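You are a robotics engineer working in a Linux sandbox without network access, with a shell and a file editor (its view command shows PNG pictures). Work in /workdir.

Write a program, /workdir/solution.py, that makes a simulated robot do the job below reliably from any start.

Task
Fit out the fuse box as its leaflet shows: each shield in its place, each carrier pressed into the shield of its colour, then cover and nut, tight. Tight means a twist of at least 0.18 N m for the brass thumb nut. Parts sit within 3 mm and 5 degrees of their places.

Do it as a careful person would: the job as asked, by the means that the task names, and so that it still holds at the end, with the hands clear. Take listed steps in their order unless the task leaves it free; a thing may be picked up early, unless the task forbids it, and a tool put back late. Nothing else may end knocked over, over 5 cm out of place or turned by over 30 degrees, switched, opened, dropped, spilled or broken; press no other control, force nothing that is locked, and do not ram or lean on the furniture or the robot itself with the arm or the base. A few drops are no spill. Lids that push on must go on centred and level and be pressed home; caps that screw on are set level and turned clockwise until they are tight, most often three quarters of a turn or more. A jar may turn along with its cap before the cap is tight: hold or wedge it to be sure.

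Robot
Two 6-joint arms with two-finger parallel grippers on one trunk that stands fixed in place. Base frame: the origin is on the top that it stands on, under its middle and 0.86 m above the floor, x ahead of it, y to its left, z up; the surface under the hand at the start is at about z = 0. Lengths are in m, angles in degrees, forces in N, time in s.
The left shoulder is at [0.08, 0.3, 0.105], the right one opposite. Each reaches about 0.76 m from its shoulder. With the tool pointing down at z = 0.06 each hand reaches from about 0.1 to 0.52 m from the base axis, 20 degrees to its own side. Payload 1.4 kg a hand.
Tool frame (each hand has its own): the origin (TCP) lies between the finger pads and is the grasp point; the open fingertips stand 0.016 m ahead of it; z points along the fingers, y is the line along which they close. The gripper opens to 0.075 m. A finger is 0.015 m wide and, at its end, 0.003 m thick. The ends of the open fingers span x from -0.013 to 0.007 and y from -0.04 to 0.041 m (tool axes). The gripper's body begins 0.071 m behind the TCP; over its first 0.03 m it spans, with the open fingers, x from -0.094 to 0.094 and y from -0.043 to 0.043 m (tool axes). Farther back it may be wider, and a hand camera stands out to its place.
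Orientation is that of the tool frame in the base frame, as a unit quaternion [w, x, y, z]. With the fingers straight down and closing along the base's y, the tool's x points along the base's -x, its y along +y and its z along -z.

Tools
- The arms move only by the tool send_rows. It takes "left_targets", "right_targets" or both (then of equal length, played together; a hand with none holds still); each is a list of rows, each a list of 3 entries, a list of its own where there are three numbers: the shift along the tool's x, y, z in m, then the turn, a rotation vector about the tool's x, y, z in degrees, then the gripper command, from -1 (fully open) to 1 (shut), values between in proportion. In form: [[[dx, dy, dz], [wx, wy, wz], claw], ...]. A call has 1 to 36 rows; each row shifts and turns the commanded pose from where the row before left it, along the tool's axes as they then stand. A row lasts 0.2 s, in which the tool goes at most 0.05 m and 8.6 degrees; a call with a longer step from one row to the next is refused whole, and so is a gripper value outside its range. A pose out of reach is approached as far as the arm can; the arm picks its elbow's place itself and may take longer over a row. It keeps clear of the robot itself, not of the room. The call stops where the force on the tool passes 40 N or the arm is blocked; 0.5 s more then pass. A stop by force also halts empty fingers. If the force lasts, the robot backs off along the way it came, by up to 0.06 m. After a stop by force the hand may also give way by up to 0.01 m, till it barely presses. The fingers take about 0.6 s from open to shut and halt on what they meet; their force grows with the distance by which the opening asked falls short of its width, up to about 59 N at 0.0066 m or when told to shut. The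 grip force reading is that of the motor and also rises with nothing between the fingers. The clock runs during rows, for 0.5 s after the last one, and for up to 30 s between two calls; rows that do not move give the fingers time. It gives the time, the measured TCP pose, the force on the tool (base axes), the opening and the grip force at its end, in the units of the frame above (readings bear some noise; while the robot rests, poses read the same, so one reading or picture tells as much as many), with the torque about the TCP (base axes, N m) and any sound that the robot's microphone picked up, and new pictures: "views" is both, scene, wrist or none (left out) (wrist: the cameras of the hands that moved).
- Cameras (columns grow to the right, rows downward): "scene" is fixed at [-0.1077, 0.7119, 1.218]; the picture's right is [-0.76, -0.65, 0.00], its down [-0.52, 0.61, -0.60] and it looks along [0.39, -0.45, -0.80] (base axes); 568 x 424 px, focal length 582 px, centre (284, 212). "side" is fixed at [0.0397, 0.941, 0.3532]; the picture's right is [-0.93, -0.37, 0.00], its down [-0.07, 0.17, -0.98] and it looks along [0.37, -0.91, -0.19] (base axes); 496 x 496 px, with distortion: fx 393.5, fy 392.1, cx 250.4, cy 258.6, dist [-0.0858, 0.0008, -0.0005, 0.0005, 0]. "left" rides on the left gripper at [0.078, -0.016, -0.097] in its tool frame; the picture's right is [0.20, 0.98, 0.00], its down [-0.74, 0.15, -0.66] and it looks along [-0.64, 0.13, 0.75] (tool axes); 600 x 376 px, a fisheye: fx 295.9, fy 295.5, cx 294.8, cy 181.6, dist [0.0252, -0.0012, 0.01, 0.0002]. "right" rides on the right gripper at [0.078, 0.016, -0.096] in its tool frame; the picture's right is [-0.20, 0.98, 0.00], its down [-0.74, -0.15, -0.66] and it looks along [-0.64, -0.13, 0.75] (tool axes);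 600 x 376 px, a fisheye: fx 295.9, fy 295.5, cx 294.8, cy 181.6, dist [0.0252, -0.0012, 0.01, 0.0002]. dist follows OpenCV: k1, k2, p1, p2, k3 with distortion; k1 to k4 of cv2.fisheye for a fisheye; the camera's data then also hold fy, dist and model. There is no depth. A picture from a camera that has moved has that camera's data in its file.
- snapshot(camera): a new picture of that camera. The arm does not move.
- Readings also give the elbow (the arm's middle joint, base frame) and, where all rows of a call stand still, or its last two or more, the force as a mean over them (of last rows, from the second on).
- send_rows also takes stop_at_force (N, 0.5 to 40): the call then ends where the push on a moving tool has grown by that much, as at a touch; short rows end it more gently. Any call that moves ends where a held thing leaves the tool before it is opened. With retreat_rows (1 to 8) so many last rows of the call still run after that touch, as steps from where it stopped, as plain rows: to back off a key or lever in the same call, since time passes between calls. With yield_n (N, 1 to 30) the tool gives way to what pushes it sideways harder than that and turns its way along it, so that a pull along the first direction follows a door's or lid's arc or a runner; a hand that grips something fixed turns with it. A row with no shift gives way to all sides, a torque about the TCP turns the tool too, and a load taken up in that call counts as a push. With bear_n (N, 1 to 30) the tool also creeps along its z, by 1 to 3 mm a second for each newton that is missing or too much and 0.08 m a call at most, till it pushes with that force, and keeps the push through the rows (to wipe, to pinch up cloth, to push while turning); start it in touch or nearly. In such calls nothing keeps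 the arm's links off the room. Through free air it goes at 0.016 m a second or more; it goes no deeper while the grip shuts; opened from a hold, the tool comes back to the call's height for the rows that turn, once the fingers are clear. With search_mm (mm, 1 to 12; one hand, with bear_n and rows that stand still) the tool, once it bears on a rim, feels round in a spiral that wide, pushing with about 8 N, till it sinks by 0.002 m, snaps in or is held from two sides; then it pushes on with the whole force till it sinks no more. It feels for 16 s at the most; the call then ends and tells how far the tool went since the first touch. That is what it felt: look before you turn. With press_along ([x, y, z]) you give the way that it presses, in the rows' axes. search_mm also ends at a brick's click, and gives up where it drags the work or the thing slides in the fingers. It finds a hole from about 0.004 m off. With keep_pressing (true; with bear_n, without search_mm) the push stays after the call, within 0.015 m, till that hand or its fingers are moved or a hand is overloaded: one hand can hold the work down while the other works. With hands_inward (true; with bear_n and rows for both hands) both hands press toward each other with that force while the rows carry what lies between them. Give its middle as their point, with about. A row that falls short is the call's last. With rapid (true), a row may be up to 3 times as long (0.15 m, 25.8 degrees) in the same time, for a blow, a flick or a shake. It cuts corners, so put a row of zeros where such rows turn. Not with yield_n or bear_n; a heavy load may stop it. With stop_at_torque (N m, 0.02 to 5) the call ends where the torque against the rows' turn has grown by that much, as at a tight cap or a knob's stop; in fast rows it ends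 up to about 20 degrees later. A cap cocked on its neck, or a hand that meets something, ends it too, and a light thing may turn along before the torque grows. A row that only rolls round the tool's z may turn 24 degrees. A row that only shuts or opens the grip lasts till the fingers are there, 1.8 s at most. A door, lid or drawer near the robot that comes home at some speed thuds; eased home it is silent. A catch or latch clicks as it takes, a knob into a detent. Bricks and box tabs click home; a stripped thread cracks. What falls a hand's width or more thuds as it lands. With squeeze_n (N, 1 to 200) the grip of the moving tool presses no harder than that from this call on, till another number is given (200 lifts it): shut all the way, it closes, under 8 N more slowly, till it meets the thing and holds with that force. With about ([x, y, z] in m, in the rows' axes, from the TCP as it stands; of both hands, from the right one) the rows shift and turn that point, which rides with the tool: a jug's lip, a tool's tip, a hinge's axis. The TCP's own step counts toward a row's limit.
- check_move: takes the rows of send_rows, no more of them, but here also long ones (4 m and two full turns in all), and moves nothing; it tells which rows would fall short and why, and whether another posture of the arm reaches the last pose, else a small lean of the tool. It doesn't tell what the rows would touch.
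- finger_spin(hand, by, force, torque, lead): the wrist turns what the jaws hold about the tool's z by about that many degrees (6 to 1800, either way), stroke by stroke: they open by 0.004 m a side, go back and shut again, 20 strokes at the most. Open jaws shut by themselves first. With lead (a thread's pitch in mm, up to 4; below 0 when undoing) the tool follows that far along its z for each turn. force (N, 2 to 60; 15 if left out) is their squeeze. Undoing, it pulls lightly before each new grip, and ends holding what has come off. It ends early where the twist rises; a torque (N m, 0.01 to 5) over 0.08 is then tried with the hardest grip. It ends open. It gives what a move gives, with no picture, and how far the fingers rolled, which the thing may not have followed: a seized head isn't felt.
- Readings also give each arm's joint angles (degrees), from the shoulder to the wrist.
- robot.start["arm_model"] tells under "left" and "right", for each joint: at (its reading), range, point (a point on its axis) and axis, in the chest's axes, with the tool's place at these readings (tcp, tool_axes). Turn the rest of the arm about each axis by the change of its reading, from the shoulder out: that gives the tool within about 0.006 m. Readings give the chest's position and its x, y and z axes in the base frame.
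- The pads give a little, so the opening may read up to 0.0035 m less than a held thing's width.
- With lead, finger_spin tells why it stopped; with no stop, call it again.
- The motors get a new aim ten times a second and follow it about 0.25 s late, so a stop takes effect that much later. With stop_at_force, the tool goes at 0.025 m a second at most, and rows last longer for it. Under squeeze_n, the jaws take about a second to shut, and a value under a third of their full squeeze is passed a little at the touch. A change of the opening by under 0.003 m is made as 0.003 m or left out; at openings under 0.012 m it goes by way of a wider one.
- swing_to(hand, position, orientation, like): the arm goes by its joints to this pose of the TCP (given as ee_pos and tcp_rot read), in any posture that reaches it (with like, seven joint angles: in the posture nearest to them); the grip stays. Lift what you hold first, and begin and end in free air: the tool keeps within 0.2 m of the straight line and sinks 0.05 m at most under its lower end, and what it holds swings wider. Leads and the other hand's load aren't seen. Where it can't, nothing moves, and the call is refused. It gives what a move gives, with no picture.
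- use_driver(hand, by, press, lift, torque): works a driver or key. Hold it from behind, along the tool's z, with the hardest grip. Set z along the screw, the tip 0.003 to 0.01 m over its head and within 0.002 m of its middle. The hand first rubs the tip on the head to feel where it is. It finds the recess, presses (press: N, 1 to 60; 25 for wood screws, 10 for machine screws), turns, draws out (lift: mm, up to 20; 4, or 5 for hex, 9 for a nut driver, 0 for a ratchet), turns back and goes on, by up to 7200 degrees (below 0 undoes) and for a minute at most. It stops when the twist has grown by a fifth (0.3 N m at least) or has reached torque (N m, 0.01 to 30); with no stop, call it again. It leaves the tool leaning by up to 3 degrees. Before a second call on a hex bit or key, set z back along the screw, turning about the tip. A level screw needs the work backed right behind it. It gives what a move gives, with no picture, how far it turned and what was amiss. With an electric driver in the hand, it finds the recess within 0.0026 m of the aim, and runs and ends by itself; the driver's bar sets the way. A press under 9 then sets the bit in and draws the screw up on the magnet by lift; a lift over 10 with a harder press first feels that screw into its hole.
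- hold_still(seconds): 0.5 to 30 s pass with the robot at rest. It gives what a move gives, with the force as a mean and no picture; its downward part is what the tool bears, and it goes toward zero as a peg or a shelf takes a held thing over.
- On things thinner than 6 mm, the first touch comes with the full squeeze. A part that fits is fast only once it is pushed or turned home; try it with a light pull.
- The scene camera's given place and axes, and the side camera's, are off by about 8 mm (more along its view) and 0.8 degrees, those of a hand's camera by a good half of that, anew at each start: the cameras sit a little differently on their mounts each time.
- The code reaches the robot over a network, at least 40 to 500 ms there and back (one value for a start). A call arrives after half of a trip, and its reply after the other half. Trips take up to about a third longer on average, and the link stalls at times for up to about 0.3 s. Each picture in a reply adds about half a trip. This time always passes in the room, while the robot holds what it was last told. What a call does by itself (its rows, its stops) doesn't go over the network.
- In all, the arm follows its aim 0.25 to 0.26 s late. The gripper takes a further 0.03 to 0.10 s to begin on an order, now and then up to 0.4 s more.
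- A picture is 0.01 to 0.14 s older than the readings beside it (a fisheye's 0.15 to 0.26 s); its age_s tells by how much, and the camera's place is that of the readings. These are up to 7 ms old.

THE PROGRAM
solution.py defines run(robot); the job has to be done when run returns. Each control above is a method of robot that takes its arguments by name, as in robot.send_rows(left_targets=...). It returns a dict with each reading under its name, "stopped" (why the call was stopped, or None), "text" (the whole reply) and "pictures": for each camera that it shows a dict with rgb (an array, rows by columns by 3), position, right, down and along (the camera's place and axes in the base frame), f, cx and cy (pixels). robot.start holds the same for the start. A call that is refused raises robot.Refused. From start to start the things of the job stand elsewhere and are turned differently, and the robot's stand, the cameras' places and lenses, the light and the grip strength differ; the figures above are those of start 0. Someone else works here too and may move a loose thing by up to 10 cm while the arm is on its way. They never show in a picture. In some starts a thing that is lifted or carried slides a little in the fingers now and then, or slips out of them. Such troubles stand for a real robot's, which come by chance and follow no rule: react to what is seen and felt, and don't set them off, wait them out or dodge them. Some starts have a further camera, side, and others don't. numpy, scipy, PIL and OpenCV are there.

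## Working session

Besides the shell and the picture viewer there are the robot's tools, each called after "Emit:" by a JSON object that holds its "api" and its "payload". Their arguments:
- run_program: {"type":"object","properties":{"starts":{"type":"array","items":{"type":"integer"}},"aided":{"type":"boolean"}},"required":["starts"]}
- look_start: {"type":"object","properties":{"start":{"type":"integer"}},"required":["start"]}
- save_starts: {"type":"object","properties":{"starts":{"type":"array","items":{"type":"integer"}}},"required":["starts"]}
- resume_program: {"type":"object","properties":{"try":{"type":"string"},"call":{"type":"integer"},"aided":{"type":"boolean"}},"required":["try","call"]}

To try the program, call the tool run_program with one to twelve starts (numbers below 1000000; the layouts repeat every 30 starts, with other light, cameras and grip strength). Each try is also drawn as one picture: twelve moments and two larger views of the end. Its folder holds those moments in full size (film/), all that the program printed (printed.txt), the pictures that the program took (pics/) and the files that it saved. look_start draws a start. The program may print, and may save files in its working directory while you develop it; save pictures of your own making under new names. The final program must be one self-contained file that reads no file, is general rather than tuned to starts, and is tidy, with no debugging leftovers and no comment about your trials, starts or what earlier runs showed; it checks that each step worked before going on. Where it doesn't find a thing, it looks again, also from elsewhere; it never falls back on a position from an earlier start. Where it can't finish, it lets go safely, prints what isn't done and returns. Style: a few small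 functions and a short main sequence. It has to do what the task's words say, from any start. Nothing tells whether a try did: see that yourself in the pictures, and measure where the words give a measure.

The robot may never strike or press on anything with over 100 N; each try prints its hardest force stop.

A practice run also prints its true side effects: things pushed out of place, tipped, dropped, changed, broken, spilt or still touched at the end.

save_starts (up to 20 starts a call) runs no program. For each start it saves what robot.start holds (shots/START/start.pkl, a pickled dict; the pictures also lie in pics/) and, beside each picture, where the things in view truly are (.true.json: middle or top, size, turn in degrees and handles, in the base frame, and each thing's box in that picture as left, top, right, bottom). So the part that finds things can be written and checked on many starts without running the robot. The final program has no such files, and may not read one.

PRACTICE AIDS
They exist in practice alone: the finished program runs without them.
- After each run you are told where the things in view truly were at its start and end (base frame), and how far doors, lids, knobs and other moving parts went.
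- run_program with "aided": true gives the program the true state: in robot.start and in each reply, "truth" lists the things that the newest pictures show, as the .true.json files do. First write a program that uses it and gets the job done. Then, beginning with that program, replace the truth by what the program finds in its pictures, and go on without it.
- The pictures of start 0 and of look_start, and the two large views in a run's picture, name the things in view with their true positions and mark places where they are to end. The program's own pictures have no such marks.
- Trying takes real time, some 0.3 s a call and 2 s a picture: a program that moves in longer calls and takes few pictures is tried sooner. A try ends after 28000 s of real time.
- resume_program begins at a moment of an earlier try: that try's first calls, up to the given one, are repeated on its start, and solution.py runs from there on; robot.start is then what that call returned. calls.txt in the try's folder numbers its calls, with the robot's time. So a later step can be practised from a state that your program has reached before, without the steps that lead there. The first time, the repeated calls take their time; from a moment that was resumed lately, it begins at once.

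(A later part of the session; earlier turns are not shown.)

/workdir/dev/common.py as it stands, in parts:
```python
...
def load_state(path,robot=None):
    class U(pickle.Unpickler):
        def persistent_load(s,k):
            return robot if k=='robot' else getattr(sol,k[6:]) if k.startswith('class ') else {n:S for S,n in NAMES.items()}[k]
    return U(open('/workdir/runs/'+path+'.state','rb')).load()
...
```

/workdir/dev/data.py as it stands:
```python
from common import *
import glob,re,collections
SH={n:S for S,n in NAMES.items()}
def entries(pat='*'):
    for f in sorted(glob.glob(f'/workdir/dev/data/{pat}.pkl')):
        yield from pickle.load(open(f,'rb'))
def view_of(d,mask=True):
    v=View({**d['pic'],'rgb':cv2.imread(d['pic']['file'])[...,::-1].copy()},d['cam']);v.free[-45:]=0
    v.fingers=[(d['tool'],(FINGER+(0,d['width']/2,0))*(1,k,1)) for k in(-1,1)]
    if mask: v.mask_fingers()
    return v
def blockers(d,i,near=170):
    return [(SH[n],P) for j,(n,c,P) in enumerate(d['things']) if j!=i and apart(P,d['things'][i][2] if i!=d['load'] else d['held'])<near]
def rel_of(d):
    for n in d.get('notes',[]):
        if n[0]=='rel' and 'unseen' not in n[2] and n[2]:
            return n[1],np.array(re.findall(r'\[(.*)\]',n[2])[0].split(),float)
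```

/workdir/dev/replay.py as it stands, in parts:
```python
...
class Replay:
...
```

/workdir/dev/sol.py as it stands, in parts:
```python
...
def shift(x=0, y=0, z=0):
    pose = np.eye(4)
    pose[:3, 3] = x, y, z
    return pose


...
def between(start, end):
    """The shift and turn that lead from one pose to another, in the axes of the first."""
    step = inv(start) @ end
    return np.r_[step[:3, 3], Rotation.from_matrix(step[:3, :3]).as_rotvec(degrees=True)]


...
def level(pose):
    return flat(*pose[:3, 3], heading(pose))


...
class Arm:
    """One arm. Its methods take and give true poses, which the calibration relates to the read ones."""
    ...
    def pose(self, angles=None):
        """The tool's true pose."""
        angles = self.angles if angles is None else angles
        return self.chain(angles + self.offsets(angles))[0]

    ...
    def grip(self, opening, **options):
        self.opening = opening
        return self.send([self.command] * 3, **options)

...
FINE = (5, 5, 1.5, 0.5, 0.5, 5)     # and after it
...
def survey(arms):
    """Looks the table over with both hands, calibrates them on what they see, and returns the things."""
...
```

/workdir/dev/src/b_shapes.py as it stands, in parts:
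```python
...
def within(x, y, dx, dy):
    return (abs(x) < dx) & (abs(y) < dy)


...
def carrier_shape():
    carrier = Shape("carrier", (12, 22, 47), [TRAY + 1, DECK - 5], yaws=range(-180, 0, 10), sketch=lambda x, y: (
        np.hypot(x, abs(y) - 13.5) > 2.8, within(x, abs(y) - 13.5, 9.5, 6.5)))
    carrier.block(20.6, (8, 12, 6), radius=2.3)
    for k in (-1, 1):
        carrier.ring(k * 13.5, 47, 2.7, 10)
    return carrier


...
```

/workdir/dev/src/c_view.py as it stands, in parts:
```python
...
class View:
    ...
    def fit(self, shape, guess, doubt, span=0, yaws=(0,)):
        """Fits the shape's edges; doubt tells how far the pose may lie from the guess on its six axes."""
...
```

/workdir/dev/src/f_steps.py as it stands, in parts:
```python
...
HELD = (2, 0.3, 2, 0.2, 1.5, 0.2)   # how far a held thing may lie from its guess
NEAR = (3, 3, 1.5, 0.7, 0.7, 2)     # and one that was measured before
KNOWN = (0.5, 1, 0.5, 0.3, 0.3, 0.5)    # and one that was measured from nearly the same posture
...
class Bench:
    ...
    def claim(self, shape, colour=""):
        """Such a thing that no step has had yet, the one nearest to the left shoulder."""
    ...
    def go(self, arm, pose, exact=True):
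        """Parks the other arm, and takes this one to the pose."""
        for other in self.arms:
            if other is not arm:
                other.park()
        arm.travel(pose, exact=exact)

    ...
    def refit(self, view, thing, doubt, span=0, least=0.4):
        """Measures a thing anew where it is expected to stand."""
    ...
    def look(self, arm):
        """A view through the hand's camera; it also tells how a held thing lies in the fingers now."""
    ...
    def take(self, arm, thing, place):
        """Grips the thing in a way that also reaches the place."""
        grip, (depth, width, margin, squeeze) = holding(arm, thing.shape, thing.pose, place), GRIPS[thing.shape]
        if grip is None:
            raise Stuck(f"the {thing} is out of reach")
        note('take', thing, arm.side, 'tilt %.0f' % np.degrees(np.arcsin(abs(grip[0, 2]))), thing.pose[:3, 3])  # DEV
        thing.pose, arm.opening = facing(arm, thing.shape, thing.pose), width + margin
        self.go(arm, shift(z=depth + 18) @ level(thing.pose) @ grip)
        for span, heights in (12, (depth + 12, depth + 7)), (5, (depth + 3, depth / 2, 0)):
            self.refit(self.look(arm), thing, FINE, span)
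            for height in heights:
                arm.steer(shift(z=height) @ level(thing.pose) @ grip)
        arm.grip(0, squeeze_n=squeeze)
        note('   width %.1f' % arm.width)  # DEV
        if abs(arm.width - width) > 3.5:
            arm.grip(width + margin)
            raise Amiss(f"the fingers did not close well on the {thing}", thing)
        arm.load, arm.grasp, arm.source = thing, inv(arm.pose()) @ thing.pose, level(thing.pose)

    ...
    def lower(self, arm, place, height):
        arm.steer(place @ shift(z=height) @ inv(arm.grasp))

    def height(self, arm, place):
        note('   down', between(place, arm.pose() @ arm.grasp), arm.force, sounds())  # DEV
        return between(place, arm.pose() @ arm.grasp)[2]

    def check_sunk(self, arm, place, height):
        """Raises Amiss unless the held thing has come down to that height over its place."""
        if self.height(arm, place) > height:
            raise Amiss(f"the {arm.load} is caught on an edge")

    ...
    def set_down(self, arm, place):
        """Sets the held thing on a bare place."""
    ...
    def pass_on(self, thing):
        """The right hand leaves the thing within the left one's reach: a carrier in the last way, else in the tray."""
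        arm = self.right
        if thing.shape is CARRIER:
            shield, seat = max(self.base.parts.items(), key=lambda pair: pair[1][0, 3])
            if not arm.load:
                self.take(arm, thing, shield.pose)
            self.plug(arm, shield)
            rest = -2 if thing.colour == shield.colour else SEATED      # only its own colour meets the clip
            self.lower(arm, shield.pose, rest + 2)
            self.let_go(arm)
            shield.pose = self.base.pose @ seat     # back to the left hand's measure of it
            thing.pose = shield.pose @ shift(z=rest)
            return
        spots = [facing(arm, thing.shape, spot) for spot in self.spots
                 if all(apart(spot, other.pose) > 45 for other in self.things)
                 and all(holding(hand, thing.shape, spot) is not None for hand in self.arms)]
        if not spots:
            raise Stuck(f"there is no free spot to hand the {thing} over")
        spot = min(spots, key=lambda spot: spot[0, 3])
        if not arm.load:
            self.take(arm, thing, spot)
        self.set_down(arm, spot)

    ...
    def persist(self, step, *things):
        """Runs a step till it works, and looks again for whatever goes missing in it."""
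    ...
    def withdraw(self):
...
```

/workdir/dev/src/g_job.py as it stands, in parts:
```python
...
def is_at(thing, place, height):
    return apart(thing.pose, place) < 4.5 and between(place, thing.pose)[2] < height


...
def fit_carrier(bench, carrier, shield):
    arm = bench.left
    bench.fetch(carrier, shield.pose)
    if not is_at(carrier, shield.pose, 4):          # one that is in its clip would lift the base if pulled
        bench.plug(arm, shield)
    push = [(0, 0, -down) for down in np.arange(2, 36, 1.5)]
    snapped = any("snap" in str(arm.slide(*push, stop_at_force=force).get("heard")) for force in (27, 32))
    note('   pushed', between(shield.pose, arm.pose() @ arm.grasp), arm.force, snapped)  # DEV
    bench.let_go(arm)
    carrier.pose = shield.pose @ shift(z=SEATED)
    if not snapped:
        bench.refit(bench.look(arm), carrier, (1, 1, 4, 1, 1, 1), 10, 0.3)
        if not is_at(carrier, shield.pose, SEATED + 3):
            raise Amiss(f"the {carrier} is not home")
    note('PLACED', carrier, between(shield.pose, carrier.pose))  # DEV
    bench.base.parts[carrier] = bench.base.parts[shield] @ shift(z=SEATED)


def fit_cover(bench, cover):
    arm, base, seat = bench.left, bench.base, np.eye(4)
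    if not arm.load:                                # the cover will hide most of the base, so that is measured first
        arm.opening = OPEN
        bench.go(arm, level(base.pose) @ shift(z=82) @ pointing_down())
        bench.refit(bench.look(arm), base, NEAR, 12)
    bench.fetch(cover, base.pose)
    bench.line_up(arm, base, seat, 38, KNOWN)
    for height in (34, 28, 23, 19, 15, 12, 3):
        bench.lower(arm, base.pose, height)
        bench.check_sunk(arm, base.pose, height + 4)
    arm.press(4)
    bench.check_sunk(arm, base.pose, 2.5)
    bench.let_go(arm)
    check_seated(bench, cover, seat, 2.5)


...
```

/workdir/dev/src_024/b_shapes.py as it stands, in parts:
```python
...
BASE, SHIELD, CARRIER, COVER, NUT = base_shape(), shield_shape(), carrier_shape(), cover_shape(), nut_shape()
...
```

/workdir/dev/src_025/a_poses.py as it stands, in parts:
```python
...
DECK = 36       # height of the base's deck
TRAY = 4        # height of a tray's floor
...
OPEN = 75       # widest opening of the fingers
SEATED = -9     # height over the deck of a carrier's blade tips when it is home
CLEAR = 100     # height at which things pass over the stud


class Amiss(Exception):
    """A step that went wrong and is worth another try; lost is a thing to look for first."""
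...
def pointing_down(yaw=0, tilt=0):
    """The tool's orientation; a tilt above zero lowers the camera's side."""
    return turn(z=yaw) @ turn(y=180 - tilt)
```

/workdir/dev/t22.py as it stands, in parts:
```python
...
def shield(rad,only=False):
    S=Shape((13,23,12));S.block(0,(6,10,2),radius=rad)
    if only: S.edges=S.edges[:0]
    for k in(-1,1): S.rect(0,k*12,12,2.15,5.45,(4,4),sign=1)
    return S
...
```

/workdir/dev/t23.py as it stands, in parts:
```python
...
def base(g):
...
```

```bash
cd /workdir/runs; grep -h -B9 "caught" 025_*/notes.txt | grep -v "gap\|held" | cut -c1-170; echo; python3 - <<'EOF'
import re,glob,numpy as np
for f in sorted(glob.glob('025_*/notes.txt')):
    L=open(f).read().split('\n');z=[];on=False
    for l in L:
        if 'take' in l: on='carrier' in l
        m=re.search(r'down \[(.*?)\] \[(.*?)\]',l)
        if m and on: z.append((float(m[1].split()[2]),float(m[2].split()[2])))
    print(f[:12],z)
EOF
```

```text
[218]     white shield 0.90 26 [ 0.3  0.  -0.1  0.  -0.  -0.2]
[218]    rel [-3.9 -0.5 20.9 -0.1  4.5 -0. ] TRUE [-1.2 -0.3 21.   0.   1. ]
[221]    down [-1.6 -2.6  7.8 -0.2  0.2  0.1] [ 0.8 -0.5 24.8] []
[221] AMISS the white carrier is caught on an edge
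--
[483]    down [ 0.4  1.  19.1  0.1  0.  -0.1] [ 0.1  0.2 -1.4] []
[484]    down [ 0.1  0.4 15.8 -0.1 -0.1  0.1] [-0.5 -0.2 -0.5] []
[485]    down [ 0.3  0.7 11.1  0.1 -0.1 -0.1] [-0.3 -0.1 -1.2] []
[486]    down [ 0.7  0.5  4.1  0.2 -0.1 -0.1] [ 1.5 -0.9  8.1] []
[487]    down [ 0.6  0.5  4.2  0.2 -0.1 -0.1] [ 0.1 -0.1  4.5] []
[487] AMISS the cover is caught on an edge
--
[290]     white shield 0.64 44 [-0.6 -0.8  0.2 -0.  -0.3  0. ]
[290]    rel [ 1.2  0.5 19.5 -0.1 -0.3  0.1] TRUE [ 2.6  0.9 20.   0.   0. ]
[293]    down [ 1.2 -0.1 10.1  0.3  0.5 -0.1] [ 0.9  1.9 12.8] []
[293] AMISS the red carrier is caught on an edge
--
[504]    down [ 0.  -0.3 18.2  0.1 -0.1  0.1] [ 0.7 -0.4 -1.3] []
[505]    down [-0.8 -0.1 15.1  0.1 -0.1  0.3] [ 0.2 -0.4 -0.5] []
[506]    down [ 0.  -0.6 11.9  0.1 -0.1  0.1] [ 0.3  0.9 -1.3] []
[507]    down [ 0.9  0.4  4.   0.2 -0.2  0.1] [ 1.7 -2.7  6. ] []
[508]    down [ 0.8  0.3  4.1  0.2 -0.2  0.1] [ 0.8 -0.8  3.8] []
[508] AMISS the cover is caught on an edge
--
[239]     white shield 0.86 44 [ 0.   0.  -0.1  0.1 -0.   0.1]
[239]    rel [ 0.2 -0.  19.8  0.1  0.5 -0.1] TRUE [-0.7 -0.9 21.  -1.   1. ]
[242]    down [-1.  -0.2  8.7  0.4  0.2 -0.1] [-0.3 -2.1 15. ] []
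[242] AMISS the white carrier is caught on an edge
--
[465]     white shield 0.44 56 [-0.1 -1.4  1.3  0.  -0.1 -0.1]
[465]    rel [ 1.2  0.8 18.7 -0.1 -0.2  0.1] TRUE [ 0.3  1.5 17.  -0.   1. ]
[468]    down [-0.7  0.8 11.3  0.1  0.7 -0.1] [ 0.5  1.8 15.3] []
[468] AMISS the white carrier is caught on an edge
--
[410]     blue shield 0.58 21 [ 0.2  0.3 -0.4  0.   0.   0.4]
[410]    rel [-1.4  0.5 19.9 -0.1  0.1 -0.4] TRUE [-2.2  0.3 19.  -1.   0. ]
[413]    down [-2.7 -1.4  9.8  0.1  0.1 -0. ] [ 0.  -3.3 23.8] []
[413] AMISS the blue carrier is caught on an edge
--
[448]     white shield 0.76 52 [ 0.5  1.5  1.  -0.1  0.1 -0.2]
[448]    rel [ 0.1 -1.4 17.1  0.  -0.1  0.1] TRUE [ 1.  -1.9 17.   0.   0. ]
[451]    down [ 0.7 -0.6 10.6  0.2  0.4 -0.1] [ 0.9  0.7 11.5] []
[451] AMISS the white carrier is caught on an edge

025_start150 [(4.8, 3.9), (4.1, 4.6), (1.9, 0.2), (4.1, 6.3), (2.8, -1.4), (4.2, 5.0), (2.8, 1.0), (3.9, 6.0), (3.2, 0.1), (4.8, 6.1), (4.7, 1.5)]
025_start151 [(5.9, 3.4), (7.8, 24.8), (3.9, 3.1), (1.7, -0.5), (4.6, 4.7), (2.8, -0.2), (3.7, 5.0), (1.6, 1.2), (5.0, 4.7), (2.6, 1.0), (4.7, 5.2), (5.8, 4.7)]
025_start153 [(5.8, 1.6), (4.2, 4.2), (2.9, -0.5), (4.2, 4.3), (2.8, 0.2), (6.1, 3.1), (3.1, 0.5), (4.9, 5.0), (3.2, 0.2), (3.9, 5.1), (4.6, 4.4)]
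025_start157 [(4.3, 3.6), (4.1, 4.8), (4.8, 1.3), (4.0, 5.5), (10.1, 12.8), (3.3, 1.0), (4.8, 5.6), (2.8, 0.7), (4.0, 6.5), (2.1, 0.9), (4.9, 4.6), (4.8, 3.2)]
025_start159 [(3.7, 4.3), (3.7, 6.7), (4.0, -0.4), (3.7, 6.2), (2.0, 0.1), (4.4, 6.3), (3.8, 0.3), (5.0, 4.5), (2.4, -0.3), (4.1, 7.1), (5.2, 3.5)]
025_start161 [(5.0, 4.2), (8.7, 15.0), (4.5, 1.8), (2.7, 0.4), (4.3, 2.7), (2.7, 0.0), (5.0, 4.8), (2.7, 0.6), (4.5, 4.1), (2.1, -0.7), (4.8, 2.7), (5.5, -2.0)]
025_start163 [(4.4, 1.8), (4.0, 4.3), (2.5, 0.2), (5.0, 3.3), (2.4, 0.9), (4.7, 6.0), (2.5, 1.2), (3.4, 4.9), (2.0, -0.9), (4.7, 5.1), (11.3, 15.3), (4.1, 5.3)]
025_start165 [(4.4, 4.3), (4.3, 5.6), (2.4, 0.7), (4.6, 4.9), (3.0, 0.5), (4.6, 7.5), (3.5, 0.2), (4.8, 4.0), (2.4, 0.1), (4.5, 5.6), (4.4, 5.5)]
025_start169 [(4.3, -1.2), (3.7, 7.0), (3.6, 0.3), (4.6, 5.5), (2.7, 0.3), (5.0, 6.9), (3.5, -0.4), (4.8, 5.3), (4.6, 0.4), (4.5, 5.0), (4.1, 5.0)]
025_start172 [(4.8, 4.0), (4.0, 4.4), (1.8, 0.9), (4.1, 5.7), (1.7, 0.1), (4.6, 5.4), (2.7, 0.5), (4.1, 6.3), (2.7, 0.6), (4.3, 3.4), (4.9, 5.4)]
025_start176 [(5.4, 0.3), (4.5, 4.5), (3.0, 0.8), (4.1, 5.8), (3.7, 1.1), (4.2, 5.4), (3.3, 1.2), (3.7, 4.1), (1.5, 0.1), (9.8, 23.8), (2.5, 4.5), (4.8, 4.0)]
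025_start179 [(5.1, 1.9), (4.8, 3.6), (1.6, 0.5), (3.6, 7.8), (2.6, 0.5), (4.2, 6.5), (0.7, 0.4), (4.6, 7.1), (5.9, -0.5), (3.9, 4.8), (10.6, 11.5), (4.0, 3.6)]
```

```bash
cd /workdir/runs; for r in 024_* 025_*; do awk '/take cover/{on=1} /PLACED cover/{print FILENAME, $0; on=0} on&&/rel/{last=$0} on&&/down/{n++; if(n==1)print "   ",last; d=$0} on&&/AMISS/{print "   ",d; print "   ",$0; n=0}' $r/notes.txt | cut -c1-150; done
```

```text
    [500]    rel [-0.2 -0.8 45.8 -0.   0.1  0.1] TRUE [ 0.4 -1.4 45.  -0.   0. ]
024_start124/notes.txt [514] PLACED cover [ 0.7  0.5  0.   0.6  0.1 -0.1] TRUE [ 0.3 -0.4  0.  -0.   0. ]
    [500]    rel [-0.3 -0.1 46.2  0.   0.1  0.1] TRUE [-0.1 -0.4 46.   0.   0. ]
024_start125/notes.txt [514] PLACED cover [ 0.3 -0.1 -0.2  0.1  0.2  0.1] TRUE [-0.1 -0.4  0.   0.   0. ]
    [486]    rel [ 0.5 -0.7 46.2 -0.1 -0.2  0. ] TRUE [ 2.5 -1.6 45.   0.   0. ]
024_start139/notes.txt [500] PLACED cover [ 0.8  1.   0.8  0.8  0.2 -0.2] TRUE [1.7 0.5 0.  0.  0. ]
    
    [498] AMISS the cover is no longer in the left hand
    [518]    rel [-0.7 -0.8 45.8 -0.2  0.2 -0.1] TRUE [-5.9 -0.8 45.  -0.   1. ]
    [527]    down [-0.2  0.   8.2  0.3 -0.2  0.2] [-1.3 -0.4 21.6] []
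    [527] AMISS the cover is caught on an edge
    [534]    rel [ 0.7  0.3 46.1 -0.1 -0.1 -0. ] TRUE [-5.   0.3 46.  -0.   0. ]
    [543]    down [ 0.6 -0.4  8.6  0.2 -0.5 -0.2] [ 0.7  0.5 21.5] []
    [543] AMISS the cover is caught on an edge
    [550]    rel [-0.3 -0.5 47.6 -0.2  0.1 -0.3] TRUE [-4.9 -0.7 47.  -0.   0. ]
    [559]    down [ 0.1  0.7  9.   0.5 -0.4  0.2] [-0.4 -1.5 19.5] []
    [559] AMISS the cover is caught on an edge
    [566]    rel [-0.8 -0.4 45.9 -0.1  0.2 -0.2] TRUE [-4.9 -0.7 45.  -0.   1. ]
    [575]    down [ 0.3 -0.6  8.6  0.3 -0.2 -0.1] [-0.4 -0.4 21.3] []
    [575] AMISS the cover is caught on an edge
    [582]    rel [-0.5 -0.1 46.  -0.1  0.1 -0. ] TRUE [-5.   0.3 46.  -0.   0. ]
    [591]    down [ 0.2 -0.4  8.6  0.3 -0.2 -0.1] [-1.2 -0.4 20.7] []
    [591] AMISS the cover is caught on an edge
    [598]    rel [-0.5 -0.5 45.5 -0.  -0.1 -0. ] TRUE [-4.9 -0.7 46.  -0.   0. ]
    [607]    down [ 0.4  0.2  8.9  0.5 -0.5 -0.1] [-1.5  0.2 20.7] []
    [607] AMISS the cover is caught on an edge
    [614]    rel [-0.  -0.2 46.3 -0.1 -0.   0. ] TRUE [-5.   0.3 46.  -0.   0. ]
    [623]    down [ 0.5  0.4  8.7  0.8 -0.5 -0.1] [-0.8 -0.7 21.7] []
    [623] AMISS the cover is caught on an edge
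    [473]    rel [ 0.3  0.4 46.4  0.1 -0.2  0.1] TRUE [ 0.8  0.6 46.   0.   0. ]
025_start150/notes.txt [487] PLACED cover [-0.5  0.7 -0.1  0.1  0.1  0. ] TRUE [-0.2  0.6  0.   0.   0. ]
    [483]    rel [-0.2 -0.2 45.7  0.2  0.1  0. ] TRUE [-0.1 -0.4 45.   0.   0. ]
025_start151/notes.txt [497] PLACED cover [ 1.5  0.8 -0.1 -0.1  0.1 -0. ] TRUE [1.  1.6 0.  0.  0. ]
    [477]    rel [ 1.6 -0.4 46.5 -0.2  0.1 -0.2] TRUE [ 1.5 -0.3 46.   0.   0. ]
    [487]    down [ 0.6  0.5  4.2  0.2 -0.1 -0.1] [ 0.1 -0.1  4.5] []
    [487] AMISS the cover is caught on an edge
    [494]    rel [ 0.4  0.8 46.9 -0.1  0.  -0.1] TRUE [ 0.5  0.6 46.   0.   0. ]
025_start153/notes.txt [508] PLACED cover [ 1.3  0.5  0.2  0.3  0.1 -0.3] TRUE [0.5 0.6 0.  0.  0. ]
    [483]    rel [ 0.6 -0.  45.8 -0.1 -0.4  0.2] TRUE [ 2.5  0.7 45.   0.   0. ]
025_start157/notes.txt [497] PLACED cover [ 0.4  1.3  0.7  0.2 -0.1  0.1] TRUE [1.5 1.7 0.  0.  0. ]
    [498]    rel [-0.2 -0.1 46.2  0.1 -0.1  0.1] TRUE [-0.2 -0.2 46.   0.   0. ]
    [508]    down [ 0.8  0.3  4.1  0.2 -0.2  0.1] [ 0.8 -0.8  3.8] []
    [508] AMISS the cover is caught on an edge
    [515]    rel [-0.3 -0.2 46.3  0.   0.1  0.1] TRUE [-1.2 -0.1 46.   0.   0. ]
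025_start159/notes.txt [529] PLACED cover [-0.3 -0.3  0.5  0.4  0.3 -0.1] TRUE [-0.2 -0.2  0.   0.   0. ]
    [504]    rel [-0.2 -0.8 45.3 -0.3  0.  -0. ] TRUE [ 0.4 -1.4 44.  -0.   1. ]
025_start161/notes.txt [518] PLACED cover [ 1.2  0.8 -0.2 -0.1 -0.  -0. ] TRUE [ 1.3  0.7  0.  -0.   0. ]
    [514]    rel [ 0.  -0.1 45.9  0.  -0.1 -0. ] TRUE [ 0.3 -0.4 46.  -0.   0. ]
025_start163/notes.txt [528] PLACED cover [ 1.3 -0.7 -0.   0.2  0.1  0.1] TRUE [ 1.3 -0.3  0.  -0.   0. ]
    [485]    rel [-0.1 -1.1 45.7  0.  -0.   0.1] TRUE [ 1.2 -1.4 45.  -0.   0. ]
025_start165/notes.txt [499] PLACED cover [ 0.6  0.1 -0.3 -0.5 -0.2  0.2] TRUE [ 1.2  0.6  0.  -0.   0. ]
    [477]    rel [-0.3 -0.7 46.6 -0.2 -0.2 -0.1] TRUE [ 1.6 -0.5 46.   0.   0. ]
025_start169/notes.txt [491] PLACED cover [ 0.5  0.1  0.3 -0.2 -0.2 -0.3] TRUE [1.7 0.5 0.  0.  0. ]
    [483]    rel [ 0.2 -0.1 45.9  0.  -0.3  0. ] TRUE [ 1.7 -0.5 45.   0.   0. ]
025_start176/notes.txt [497] PLACED cover [ 0.1  0.5 -0.1  0.1  0.2 -0.1] TRUE [-0.3  0.6  0.   0.   0. ]
    [497]    rel [ 0.2  1.  45.5  0.3 -0.1  0. ] TRUE [ 1.   1.6 45.   0.   0. ]
025_start179/notes.txt [511] PLACED cover [-0.1  0.9  0.9  0.2  0.1  0.1] TRUE [1.  1.6 0.  0.  0. ]
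```

```bash
cd /workdir/runs; tail -42 025_start172/notes.txt | grep -v gap | cut -c1-160; cd ../dev; cat crop.py
```

```text
[459]     white carrier 0.67 72 [ 0.8  0.2  0.1  0.  -0.1 -0.1]
[463]    width 43.2
[467]     held white carrier 0.53  [-1.1  0.1  0.2 -0.1 -0.3 -0. ]
[467]     white shield 0.76 59 [ 2.  -1.9  0.6  0.3  0.4 -0. ]
[467]    rel [-3.1  2.9 30.7  0.  -0.1  0.5] TRUE [-2.9  2.9 30.  -0.   1. ]
[470]     held white carrier 0.50  [ 0.   0.1 -0.  -0.1 -0.  -0. ]
[470]     white shield 0.76 45 [-0.6 -1.2  0.7 -0.   0.  -0.1]
[470]    rel [ 0.7  0.9 19.6 -0.1 -0.5  0.3] TRUE [ 1.2  1.1 19.  -0.   1. ]
[473]    down [-0.   0.9  4.9  0.1  0.4 -0. ] [0.9 3.  5.4] []
[477] take white carrier left tilt 0 [255.5  56.3  36.3]
[480]     white carrier 0.47 72 [1.9 0.5 1.7 0.4 0.6 0.2]
[483]     white carrier 0.37 72 [-0.6 -0.3  1.1 -0.  -0.1  0.9]
[483] AMISS the white carrier is not where it should be
[485] find white carrier left [array([258. ,  55.5,  34.6])]
[485] take white carrier left tilt 0 [258.   55.5  34.6]
[487]     white carrier 0.39 72 [ 0.9 -1.5  2.7  0.1  0.2  0.2]
[487] AMISS the white carrier is not where it should be
[489] find white carrier left [array([258.5,  55.3,  34.5])]
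[489] take white carrier left tilt 0 [258.5  55.3  34.5]
[491]     white carrier 0.54 68 [ 2.8 -2.1  1.2  0.1  0.1 -0.3]
[494]     white carrier 0.29 72 [-1.8 -0.5  2.1 -0.   0.   1.1]
[494] AMISS the white carrier is not where it should be
[496] find white carrier left [array([258.7,  55.5,  34.4])]
[496] take white carrier left tilt 0 [258.7  55.5  34.4]
[498]     white carrier 0.42 72 [ 2.1 -2.4  2.4  0.1  0.3 -0.4]
[501]     white carrier 0.34 72 [-0.4 -0.6  1.3 -0.1 -0.1  0.3]
[501] AMISS the white carrier is not where it should be
# crop.py cols x0 y0 w h scale run:call ...
import cv2,numpy as np,sys,glob
c,x,y,w,h=map(int,sys.argv[1:6]);s=float(sys.argv[6]);ims=[]
for a in sys.argv[7:]:
    r,ks=a.split(':');r=glob.glob('/workdir/runs/'+r.replace('_','_start'))[0]
    for k in ks.split(','):
        g=sorted(glob.glob(f'{r}/v*.jpg'),key=lambda f:abs(int(f.split('/v')[-1][:-4])-int(k)))[0]
        im=cv2.resize(cv2.imread(g)[y:y+h,x:x+w],None,fx=s,fy=s,interpolation=cv2.INTER_AREA);cv2.putText(im,g.split('start')[-1][:-4],(3,15),0,.5,(0,0,255),1);ims.append(im)
while len(ims)%c: ims.append(0*ims[0])
cv2.imwrite('/workdir/dev/t.png',np.vstack([np.hstack(ims[i:i+c]) for i in range(0,len(ims),c)]))
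```

```bash
cd /workdir/dev; python3 crop.py 3 400 150 420 420 1 025_172:480,483,487,491,494,501
```

```text
(no output)
```

View /workdir/dev/t.png

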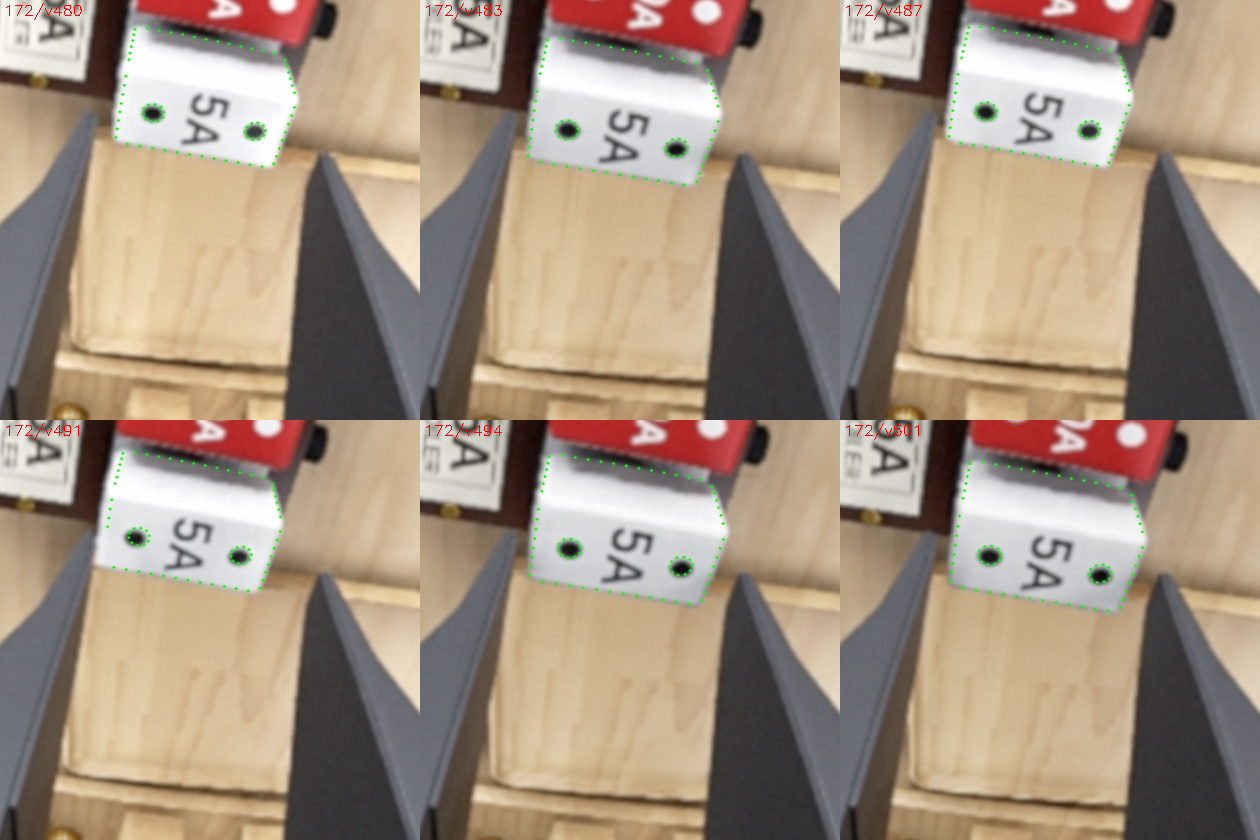

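```bash
cd /workdir/dev; cat > t45.py <<'EOF'
from data import *
for d in entries('025*'):
    for e in d['refits']:
        n,c,_=d['things'][e['thing']]
        if n=='carrier' and d['side']=='left' and d['load'] is None and e['span'] in (12,5) and (c=='white' or d['run'].endswith('172')):
            v=view_of(d);v.blockers=blockers(d,e['thing']);G=level(e['guess'])
            ray=G[:3,3]+(0,0,47)-v.pose[:3,3];ray/=-ray[2]
            s=''
            for k,doubt in ((0,FINE),(0,(5,5,4,2,2,5)),(4,FINE),(8,FINE)):
                f=v.fit(CARRIER,shift(*-k*ray)@G,doubt,e['span'],(-2,0,2));s+=' | %.2f %s'%(f.score,between(G,f.pose)[[0,2,3,4]])
            t=[t for t in d['truth'] if t['name']==c+' carrier' or t['name'].startswith(c) and t['name'].endswith('carrier')]
            t=min(t,key=lambda t:norm(np.array(t['centre'][:2])*1000-G[:2,3])) if t else None
            print(d['run'][-3:],d['call'],c[0],'G %.0f'%G[2,3],'true',(t['foot_top_z'][0]*1000,t['tilt']) if t else None,s)
EOF
python3 t45.py
```

```text
150 204 w G 35 true (37.0, 0)  | 0.58 [0.4 2.7 0.  0.1] | 0.63 [0.1 3.3 0.2 0.1] | 0.64 [ 0.   3.6  0.  -0. ] | 0.58 [-0.3  4.4 -0.  -0.1]
150 207 w G 38 true (37.0, 0)  | 0.67 [-0.4  0.8  0.1  0. ] | 0.68 [-0.5  0.9  0.3  0.1] | 0.64 [-0.7  1.4  0.  -0. ] | 0.55 [-1.   2.1 -0.1 -0.1]
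150 444 w G 35 true (39.0, 1)  | 0.48 [0.9 3.6 0.1 0.2] | 0.59 [0.1 5.1 0.3 0.2] | 0.58 [0.2 5.1 0.  0.1] | 0.57 [-0.1  6.  -0.1 -0. ]
150 447 w G 38 true (39.0, 1)  | 0.59 [-1.1  1.4  0.1  0. ] | 0.63 [-1.9  1.8 -0.1  0.8] | 0.64 [-1.8  2.3 -0.1  0.1] | 0.51 [-2.3  3.2 -0.2  0. ]
151 204 w G 35 true (39.0, 1)  | 0.63 [1.  2.1 0.1 0.1] | 0.61 [ 0.7  3.5  0.6 -0.7] | 0.60 [ 0.4  3.4  0.1 -0.1] | 0.53 [-0.4  4.9  0.1 -0.2]
151 207 w G 37 true (39.0, 1)  | 0.55 [-0.2  0.7  0.1 -0. ] | 0.56 [-0.3  1.3  0.7 -0.4] | 0.55 [-0.9  2.1  0.1 -0.2] | 0.48 [-1.5  3.2 -0.  -0.3]
151 454 w G 35 true (38.0, 1)  | 0.55 [0.9 1.8 0.1 0. ] | 0.54 [ 0.5  2.7  0.4 -0.3] | 0.64 [-0.6  3.7  0.   0.1] | 0.60 [-1.3  4.8 -0.1  0.1]
151 457 w G 37 true (38.0, 1)  | 0.58 [-0.9  0.9  0.1  0.1] | 0.64 [-1.9  1.   0.5  1.6] | 0.57 [-1.6  2.   0.   0.1] | 0.47 [-2.2  3.1 -0.1  0.1]
153 208 w G 35 true (40.0, 1)  | 0.46 [2.5 4.1 0.1 0.3] | 0.61 [1.4 6.1 0.7 0.1] | 0.59 [1.6 5.8 0.1 0.1] | 0.58 [ 1.1  6.8  0.1 -0. ]
153 211 w G 39 true (40.0, 1)  | 0.56 [-0.7  1.6  0.1  0.1] | 0.57 [-0.9  1.9  0.5  0. ] | 0.57 [-1.2  2.4  0.  -0. ] | 0.48 [-1.7  3.4 -0.  -0.1]
153 448 w G 35 true (40.0, 1)  | 0.45 [2.7 3.5 0.1 0.2] | 0.53 [1.4 5.8 0.  0.1] | 0.51 [1.5 5.6 0.  0.1] | 0.52 [ 0.9  6.8 -0.  -0. ]
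153 451 w G 38 true (40.0, 1)  | 0.53 [-1.1  1.8  0.1 -0. ] | 0.56 [-1.3  2.4  0.4 -0.3] | 0.55 [-1.8  2.9 -0.  -0.1] | 0.46 [-2.5  4.  -0.1 -0.1]
157 204 w G 35 true (39.0, 1)  | 0.56 [2.4 3.1 0.  0.3] | 0.64 [ 1.4  4.2 -0.2  0.8] | 0.62 [ 1.7  4.5 -0.   0.2] | 0.54 [ 0.8  6.1 -0.1  0. ]
157 207 w G 38 true (39.0, 1)  | 0.65 [0.4 1.3 0.1 0.2] | 0.66 [-0.   1.4  0.4  0.9] | 0.60 [-0.1  2.3  0.   0.2] | 0.39 [-1.7  5.2 -0.1 -0.1]
157 454 w G 35 true (39.0, 2)  | 0.51 [2.8 2.  0.1 0.2] | 0.62 [1.5 2.7 0.5 1.6] | 0.54 [1.8 3.6 0.1 0.2] | 0.48 [ 0.6  5.7 -0.   0.1]
157 457 w G 37 true (39.0, 2)  | 0.57 [-0.   0.8  0.1  0.2] | 0.61 [-0.7  0.9  0.7  1.1] | 0.54 [-1.4  3.1 -0.   0.1] | 0.46 [-2.2  4.6 -0.1 -0. ]
159 225 w G 35 true (37.0, 0)  | 0.64 [1.1 1.8 0.1 0. ] | 0.65 [ 0.9  2.3  0.2 -0.1] | 0.65 [ 0.7  2.8  0.  -0.1] | 0.59 [ 0.3  3.8 -0.  -0.1]
159 228 w G 37 true (37.0, 0)  | 0.59 [ 0.2  0.4  0.  -0. ] | 0.59 [ 0.2  0.4  0.3 -0.1] | 0.60 [-0.2  1.4 -0.  -0.1] | 0.42 [-1.   3.  -0.1 -0.2]
159 469 w G 35 true (38.0, 1)  | 0.49 [1.8 2.5 0.1 0.2] | 0.57 [0.9 3.2 0.5 1.1] | 0.55 [1.2 3.8 0.  0.2] | 0.52 [0.8 4.9 0.  0.1]
159 472 w G 38 true (38.0, 1)  | 0.50 [-0.5  1.8  0.   0.2] | 0.54 [-1.   2.1  0.2  0.6] | 0.51 [-0.9  2.6  0.   0.1] | 0.41 [-1.5  3.7 -0.  -0. ]
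161 225 w G 35 true (38.0, 1)  | 0.51 [ 2.2  2.2 -0.   0.1] | 0.61 [ 1.6  3.5 -0.5 -0.1] | 0.61 [ 1.4  3.8 -0.1 -0.1] | 0.55 [ 1.   4.7 -0.2 -0.2]
161 228 w G 38 true (38.0, 1)  | 0.57 [-1.   0.5  0.  -0. ] | 0.58 [-1.   0.8 -0.1 -0.2] | 0.58 [-1.5  1.6 -0.1 -0.2] | 0.46 [-2.1  2.8 -0.2 -0.3]
161 475 w G 35 true (38.0, 0)  | 0.48 [2.3 1.7 0.  0.1] | 0.50 [1.8 2.4 0.3 0.3] | 0.53 [1.5 3.2 0.  0. ] | 0.48 [ 0.9  4.4 -0.1 -0. ]
161 478 w G 37 true (38.0, 0)  | 0.48 [0.1 0.5 0.  0. ] | 0.49 [-2.2  0.5 -0.6  2.4] | 0.49 [-0.6  1.7 -0.  -0.1] | 0.40 [-1.2  3.2 -0.1 -0.2]
163 228 w G 34 true (39.0, 1)  | 0.53 [0.4 2.9 0.1 0.1] | 0.55 [-0.2  5.3  0.4 -0.9] | 0.55 [-0.4  4.6  0.  -0.1] | 0.51 [-1.2  6.3  0.  -0.2]
163 231 w G 37 true (39.0, 1)  | 0.55 [-0.6  1.6  0.  -0. ] | 0.59 [-0.6  2.2  0.2 -0.5] | 0.57 [-1.1  2.6  0.  -0.2] | 0.50 [-1.5  3.6 -0.  -0.3]
163 485 w G 34 true (36.0, 1)  | 0.65 [-0.8  1.4  0.   0.1] | 0.72 [-1.8  1.8  0.4  1.2] | 0.68 [-1.5  2.6  0.   0.1] | 0.58 [-2.2  3.7 -0.1  0.1]
163 488 w G 36 true (36.0, 1)  | 0.52 [-0.3  0.8  0.   0.1] | 0.56 [-1.6  0.6  0.3  1.7] | 0.55 [-0.8  1.6 -0.   0.1] | 0.38 [-1.5  2.7 -0.1  0. ]
165 216 w G 35 true (38.0, 0)  | 0.56 [0.9 3.  0.1 0.2] | 0.60 [ 0.4  3.9 -0.2  0.2] | 0.58 [ 0.3  4.2 -0.   0. ] | 0.57 [-0.2  5.3 -0.1 -0.1]
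165 219 w G 38 true (38.0, 0)  | 0.58 [-0.4  0.7  0.1  0. ] | 0.58 [-0.4  0.8  0.4 -0. ] | 0.57 [-0.9  1.6 -0.  -0.1] | 0.49 [-1.3  2.5 -0.1 -0.2]
165 456 w G 35 true (38.0, 0)  | 0.52 [0.4 3.2 0.1 0.1] | 0.65 [-0.7  4.3 -0.2  0.6] | 0.63 [-0.4  4.4 -0.   0.1] | 0.60 [-0.9  5.2 -0.1  0.1]
165 459 w G 38 true (38.0, 0)  | 0.58 [-0.6  1.   0.1  0. ] | 0.59 [-0.8  1.2  0.3  0.3] | 0.58 [-1.2  2.  -0.   0. ] | 0.45 [-1.9  2.9 -0.1  0. ]
169 204 w G 36 true (38.0, 0)  | 0.49 [0.8 2.1 0.  0.1] | 0.59 [ 0.1  3.8 -0.  -0.1] | 0.61 [-0.2  4.2 -0.  -0. ] | 0.60 [-0.8  5.4 -0.  -0.1]
169 207 w G 38 true (38.0, 0)  | 0.54 [-0.4  1.   0.  -0. ] | 0.58 [-0.4  1.5 -0.  -0.4] | 0.60 [-1.   2.2 -0.  -0.2] | 0.51 [-1.5  3.2 -0.1 -0.2]
169 444 w G 36 true (38.0, 0)  | 0.38 [1.  2.1 0.  0.1] | 0.54 [-1.5  3.9 -0.3  1.9] | 0.50 [-0.6  4.3 -0.   0.1] | 0.53 [-1.4  5.7 -0.1  0.1]
169 448 w G 35 true (38.0, 0)  | 0.42 [-0.2  2.3  0.1  0.1] | 0.54 [-2.3  4.1 -0.2  1.5] | 0.46 [-1.7  4.6 -0.   0.1] | 0.51 [-2.4  6.1 -0.1  0.1]
169 451 w G 38 true (38.0, 0)  | 0.42 [-0.6  0.8 -0.   0.1] | 0.50 [-2.3  1.7 -1.5  1.6] | 0.44 [-2.1  3.2 -0.1  0.1] | 0.40 [-3.3  4.8 -0.1  0. ]
172 240 w G 36 true (37.0, 1)  | 0.57 [ 0.7  1.8 -0.   0. ] | 0.62 [ 0.5  2.9  0.1 -0.4] | 0.60 [ 0.2  3.1  0.  -0.1] | 0.55 [-0.3  4.2  0.  -0.2]
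172 243 w G 38 true (37.0, 1)  | 0.52 [-0.   0.5  0.  -0. ] | 0.54 [-0.   0.7  0.3 -0.2] | 0.55 [-0.5  1.6 -0.  -0.2] | 0.43 [-1.1  2.9 -0.1 -0.3]
172 288 y G 29 true (27.0, 0)  | 0.44 [ 0.5 -0.8  0.   0.1] | 0.61 [-0.6 -1.4 -1.2  2.2] | 0.45 [-2.6  3.1 -0.1  0.1] | 0.32 [-3.5  5.2  0.1 -0. ]
172 291 y G 29 true (27.0, 0)  | 0.54 [ 0.8  0.4  0.  -0. ] | 0.50 [-0.2 -0.6 -0.9  1.6] | 0.48 [ 0.2  1.4 -0.1 -0. ] | 0.32 [-3.8  6.1 -0.   0. ]
172 336 r G 29 true (27.0, 0)  | 0.58 [ 1.2 -0.3 -0.2 -0.1] | 0.66 [ 1.3 -0.5 -1.3 -0.1] | 0.33 [-1.9  3.3 -0.1  0. ] | 0.37 [-4.1  7.  -0.   0.1]
172 339 r G 29 true (27.0, 0)  | 0.63 [ 0.2 -0.1  0.   0. ] | 0.70 [-0.2 -0.1 -1.6  0.6] | 0.48 [-1.7  2.9 -0.1 -0.1] | 0.35 [-4.3  6.  -0.1  0.1]
172 384 r G 29 true (27.0, 0)  | 0.56 [ 0.6 -0.3 -0.  -0. ] | 0.56 [ 0.8 -0.7  0.2 -0. ] | 0.49 [-0.4  1.4 -0.2 -0. ] | 0.36 [-4.2  6.9 -0.2  0. ]
172 387 r G 29 true (27.0, 0)  | 0.65 [-0.2  0.2 -0.1  0. ] | 0.72 [-0.5 -0.  -1.3  0.6] | 0.59 [-0.9  1.1 -0.2  0. ] | 0.51 [-1.5  2.3 -0.2 -0.1]
172 432 b G 29 true (27.0, 0)  | 0.54 [ 1.3 -0.5 -0.   0. ] | 0.54 [ 1.1 -0.8 -0.8  0.4] | 0.42 [-0.8  3.4 -0.   0. ] | 0.41 [-4.5  7.4 -0.   0. ]
172 435 b G 29 true (27.0, 0)  | 0.63 [-0.5  0.1  0.   0. ] | 0.63 [-0.8  0.2  0.1  0.4] | 0.54 [-1.3  1.4 -0.1  0.1] | 0.34 [-4.6  5.9 -0.1  0. ]
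172 480 w G 36 true (39.0, 0)  | 0.47 [1.9 1.7 0.1 0.2] | 0.49 [ 1.   3.7  0.6 -0.1] | 0.48 [ 0.7  4.2  0.1 -0. ] | 0.49 [-0.1  5.9 -0.1 -0.1]
172 483 w G 38 true (39.0, 0)  | 0.37 [-0.6  1.1  0.   0.1] | 0.44 [-1.   1.8  0.3  0.2] | 0.46 [-1.6  3.1 -0.  -0.1] | 0.43 [-2.3  4.6 -0.1 -0.2]
172 487 w G 35 true (39.0, 0)  | 0.39 [0.9 2.7 0.1 0.2] | 0.51 [-0.1  5.1  0.3 -0.1] | 0.51 [-0.2  5.2  0.   0. ] | 0.56 [-0.9  6.7 -0.1 -0.1]
172 491 w G 35 true (39.0, 0)  | 0.54 [2.8 1.2 0.1 0.1] | 0.53 [1.1 4.6 0.4 0.3] | 0.49 [1.  4.9 0.  0.1] | 0.55 [ 0.1  6.9  0.  -0.1]
172 494 w G 36 true (39.0, 0)  | 0.29 [-1.8  2.1  0.   0.2] | 0.44 [-2.7  4.   0.3  0.3] | 0.46 [-2.8  4.4  0.   0. ] | 0.51 [-3.4  5.9  0.  -0.1]
172 498 w G 34 true (39.0, 0)  | 0.42 [2.1 2.4 0.1 0.3] | 0.50 [0.3 5.9 0.4 0.2] | 0.48 [0.5 5.6 0.  0.1] | 0.55 [-0.2  7.3 -0.  -0. ]
172 501 w G 37 true (39.0, 0)  | 0.34 [-0.4  1.3  0.   0.2] | 0.44 [-1.5  3.3  1.   0.4] | 0.45 [-1.7  4.1  0.1 -0. ] | 0.49 [-2.2  5.3 -0.  -0.1]
176 204 w G 35 true (39.0, 0)  | 0.53 [1.1 2.7 0.1 0.1] | 0.55 [ 0.5  4.   0.1 -0. ] | 0.56 [ 0.5  4.2 -0.  -0. ] | 0.53 [-0.1  5.4 -0.1 -0.1]
176 207 w G 38 true (39.0, 0)  | 0.60 [-1.3  1.3  0.   0. ] | 0.61 [-1.4  1.7  0.  -0.1] | 0.58 [-1.7  2.2 -0.  -0.1] | 0.50 [-2.2  3.1 -0.1 -0.2]
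176 454 w G 35 true (40.0, 0)  | 0.52 [1.5 3.1 0.1 0.2] | 0.58 [0.7 4.8 1.  0.1] | 0.54 [0.7 4.8 0.1 0. ] | 0.57 [-0.   6.3  0.  -0.1]
176 457 w G 38 true (40.0, 0)  | 0.57 [-0.4  1.7  0.   0. ] | 0.58 [-0.6  2.2  0.4 -0.2] | 0.57 [-0.9  2.7  0.  -0.1] | 0.48 [-1.6  3.8 -0.  -0.1]
179 218 w G 35 true (38.0, 0)  | 0.63 [1.5 2.  0.1 0.1] | 0.66 [1.2 2.6 0.2 0.1] | 0.65 [ 1.   3.1  0.  -0. ] | 0.55 [ 0.5  4.1 -0.1 -0.1]
179 221 w G 37 true (38.0, 0)  | 0.66 [-1.1  0.6  0.   0. ] | 0.65 [-1.1  0.7  0.1  0.1] | 0.64 [-1.5  1.4 -0.  -0.1] | 0.51 [-2.   2.4 -0.1 -0.2]
179 468 w G 35 true (39.0, 1)  | 0.55 [1.7 2.8 0.1 0.1] | 0.63 [ 1.1  4.2  0.5 -0. ] | 0.61 [ 1.   4.2  0.1 -0. ] | 0.57 [ 0.5  5.2  0.  -0.1]
179 471 w G 38 true (39.0, 1)  | 0.65 [-0.3  0.9  0.   0. ] | 0.66 [-0.4  1.2  0.3 -0.1] | 0.63 [-0.7  1.7  0.  -0.1] | 0.49 [-1.2  2.7 -0.1 -0.1]
```

```bash
cd /workdir/dev; python3 - <<'EOF'
def sub(f,a,b,n=1):
    s=open(f).read();assert s.count(a)>=1,(f,a);open(f,'w').write(s.replace(a,b) if n==0 else s.replace(a,b,n))
sub('src/b_shapes.py','[TRAY + 1, DECK - 5], yaws=range(-180, 0, 10), sketch=lambda x, y: (\n        np.hypot(x, abs(y) - 13.5) > 2.8, within(x, abs(y) - 13.5, 9.5, 6.5)))',
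 '[TRAY + 1, DECK + SEATED, DECK + CLIPPED], yaws=range(-180, 0, 10),\n                    sketch=lambda x, y: (np.hypot(x, abs(y) - 13.5) > 2.8, within(x, abs(y) - 13.5, 9.5, 6.5)))')
sub('src/a_poses.py','''when it is home
''','''when it is home
CLIPPED = 2.5   # and when it stands on the clip of a way of its own colour
''')
f='src/f_steps.py'
sub(f,'''            rest = -2 if thing.colour == shield.colour else SEATED      # only its own colour meets the clip
            self.lower(arm, shield.pose, rest + 2)
''','''            release, rest = (0, CLIPPED) if thing.colour == shield.colour else (SEATED + 2, SEATED)
            self.lower(arm, shield.pose, release)
''')
sub(f,'''        for span, heights in (12, (depth + 12, depth + 7)), (5, (depth + 3, depth / 2, 0)):
            self.refit(self.look(arm), thing, FINE, span)
''','''        for span, least, heights in (12, 0.4, (depth + 12, depth + 7)), (5, 0.33, (depth + 3, depth / 2, 0)):
            self.refit(self.look(arm), thing, LOOSE if thing.shape is CARRIER else FINE, span, least)
''')
sub(f,'''NEAR = (3, 3''','''LOOSE = (5, 5, 3, 1.2, 1.2, 5)      # and one that stands loosely on its blades
NEAR = (3, 3''')
sub(f,'if self.height(arm, place) > height:','if self.height(arm, place) > height or arm.force[2] > 18:')
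f='src/g_job.py'
sub(f,'if not is_at(carrier, shield.pose, 4):','if not is_at(carrier, shield.pose, 7):')
sub(f,'''    if not arm.load:                                # the cover will hide most of the base, so that is measured first
        arm.opening = OPEN
        bench.go(arm, level(base.pose) @ shift(z=82) @ pointing_down())
        bench.refit(bench.look(arm), base, NEAR, 12)
''','''    if arm.load:                                    # the cover hides most of the base, so that is measured without it
        bench.set_down(arm, arm.source)
    arm.opening = OPEN
    bench.go(arm, level(base.pose) @ shift(z=82) @ pointing_down())
    bench.refit(bench.look(arm), base, NEAR, 12)
''')
sub(f,'''        if abs(arm.width - width) > 3.5:
            raise Amiss("the fingers did not close well on the nut", self.nut)
''','''        if abs(arm.width - width) > 3.5:
            arm.grip(width + margin)
            raise Amiss("the fingers did not close well on the nut", self.nut)
''')
EOF
cat > x_nut.py <<'EOF'

def run(robot):
    bench = load_state('025_start163/cover', robot)
    try:
        bench.persist(fit_nut, bench.claim(NUT))
        print('done')
    except (Amiss, Stuck, robot.Refused) as trouble:
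        print(f"Stopped: {trouble}.")
    bench.withdraw()
EOF
./build.sh x_nut.py; grep "state" ../runs/025_start163/notes.txt; ls *.py | tr '\n' ' '; tail -2 rec025.log
cat > t46.py <<'EOF'
# offline survey on the recorded pictures
from common import *
import sys
notes=[]
for run in sys.argv[1:]:
    R=Replay(run);arms=[Arm(R,'left'),Arm(R,'right')];t=time.time()
    try: things=survey(arms)
    except End as e: print(run,e);continue
    tr=[t for _,_,r in R.L[:33] for t in r.get('truth',[]) if 'nut' in t['name']][-1]
    n=[t for t in things if t.shape is NUT]
    print(run,len(things),[(t.pose[:2,3]-np.array(tr['centre'][:2])*1000) for t in n],'%.0fs'%(time.time()-t),flush=True)
EOF
(python3 t46.py $(cd ../runs; ls -d 025_*) > t46.log 2>&1 &)
```

```text
[32] state survey after call 32
[201] state shields after call 201
[496] state carriers after call 496
[528] state cover after call 528
a.py base0.py base1.py cam.py common.py crop.py data.py e1.py e2.py fit.py geo.py geo2.py harness.py jumps.py kin.py mont.py nutdata.py record.py replay.py sheet.py slides.py sol.py t1.py t10.py t11.py t12.py t13.py t14.py t15.py t16.py t2.py t20.py t21.py t22.py t23.py t24.py t25.py t26.py t27.py t28.py t3.py t30.py t31.py t32.py t33.py t34.py t35.py t36.py t37.py t38.py t39.py t4.py t40.py t41.py t42.py t43.py t44.py t45.py t5.py t6.py t7.py t8.py t9.py x1.py x10.py x11.py x12.py x2.py x3.py x4.py x5.py x6.py x7.py x8.py x9.py x_nut.py Not done: nut.
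025_start179 123 672 673
```

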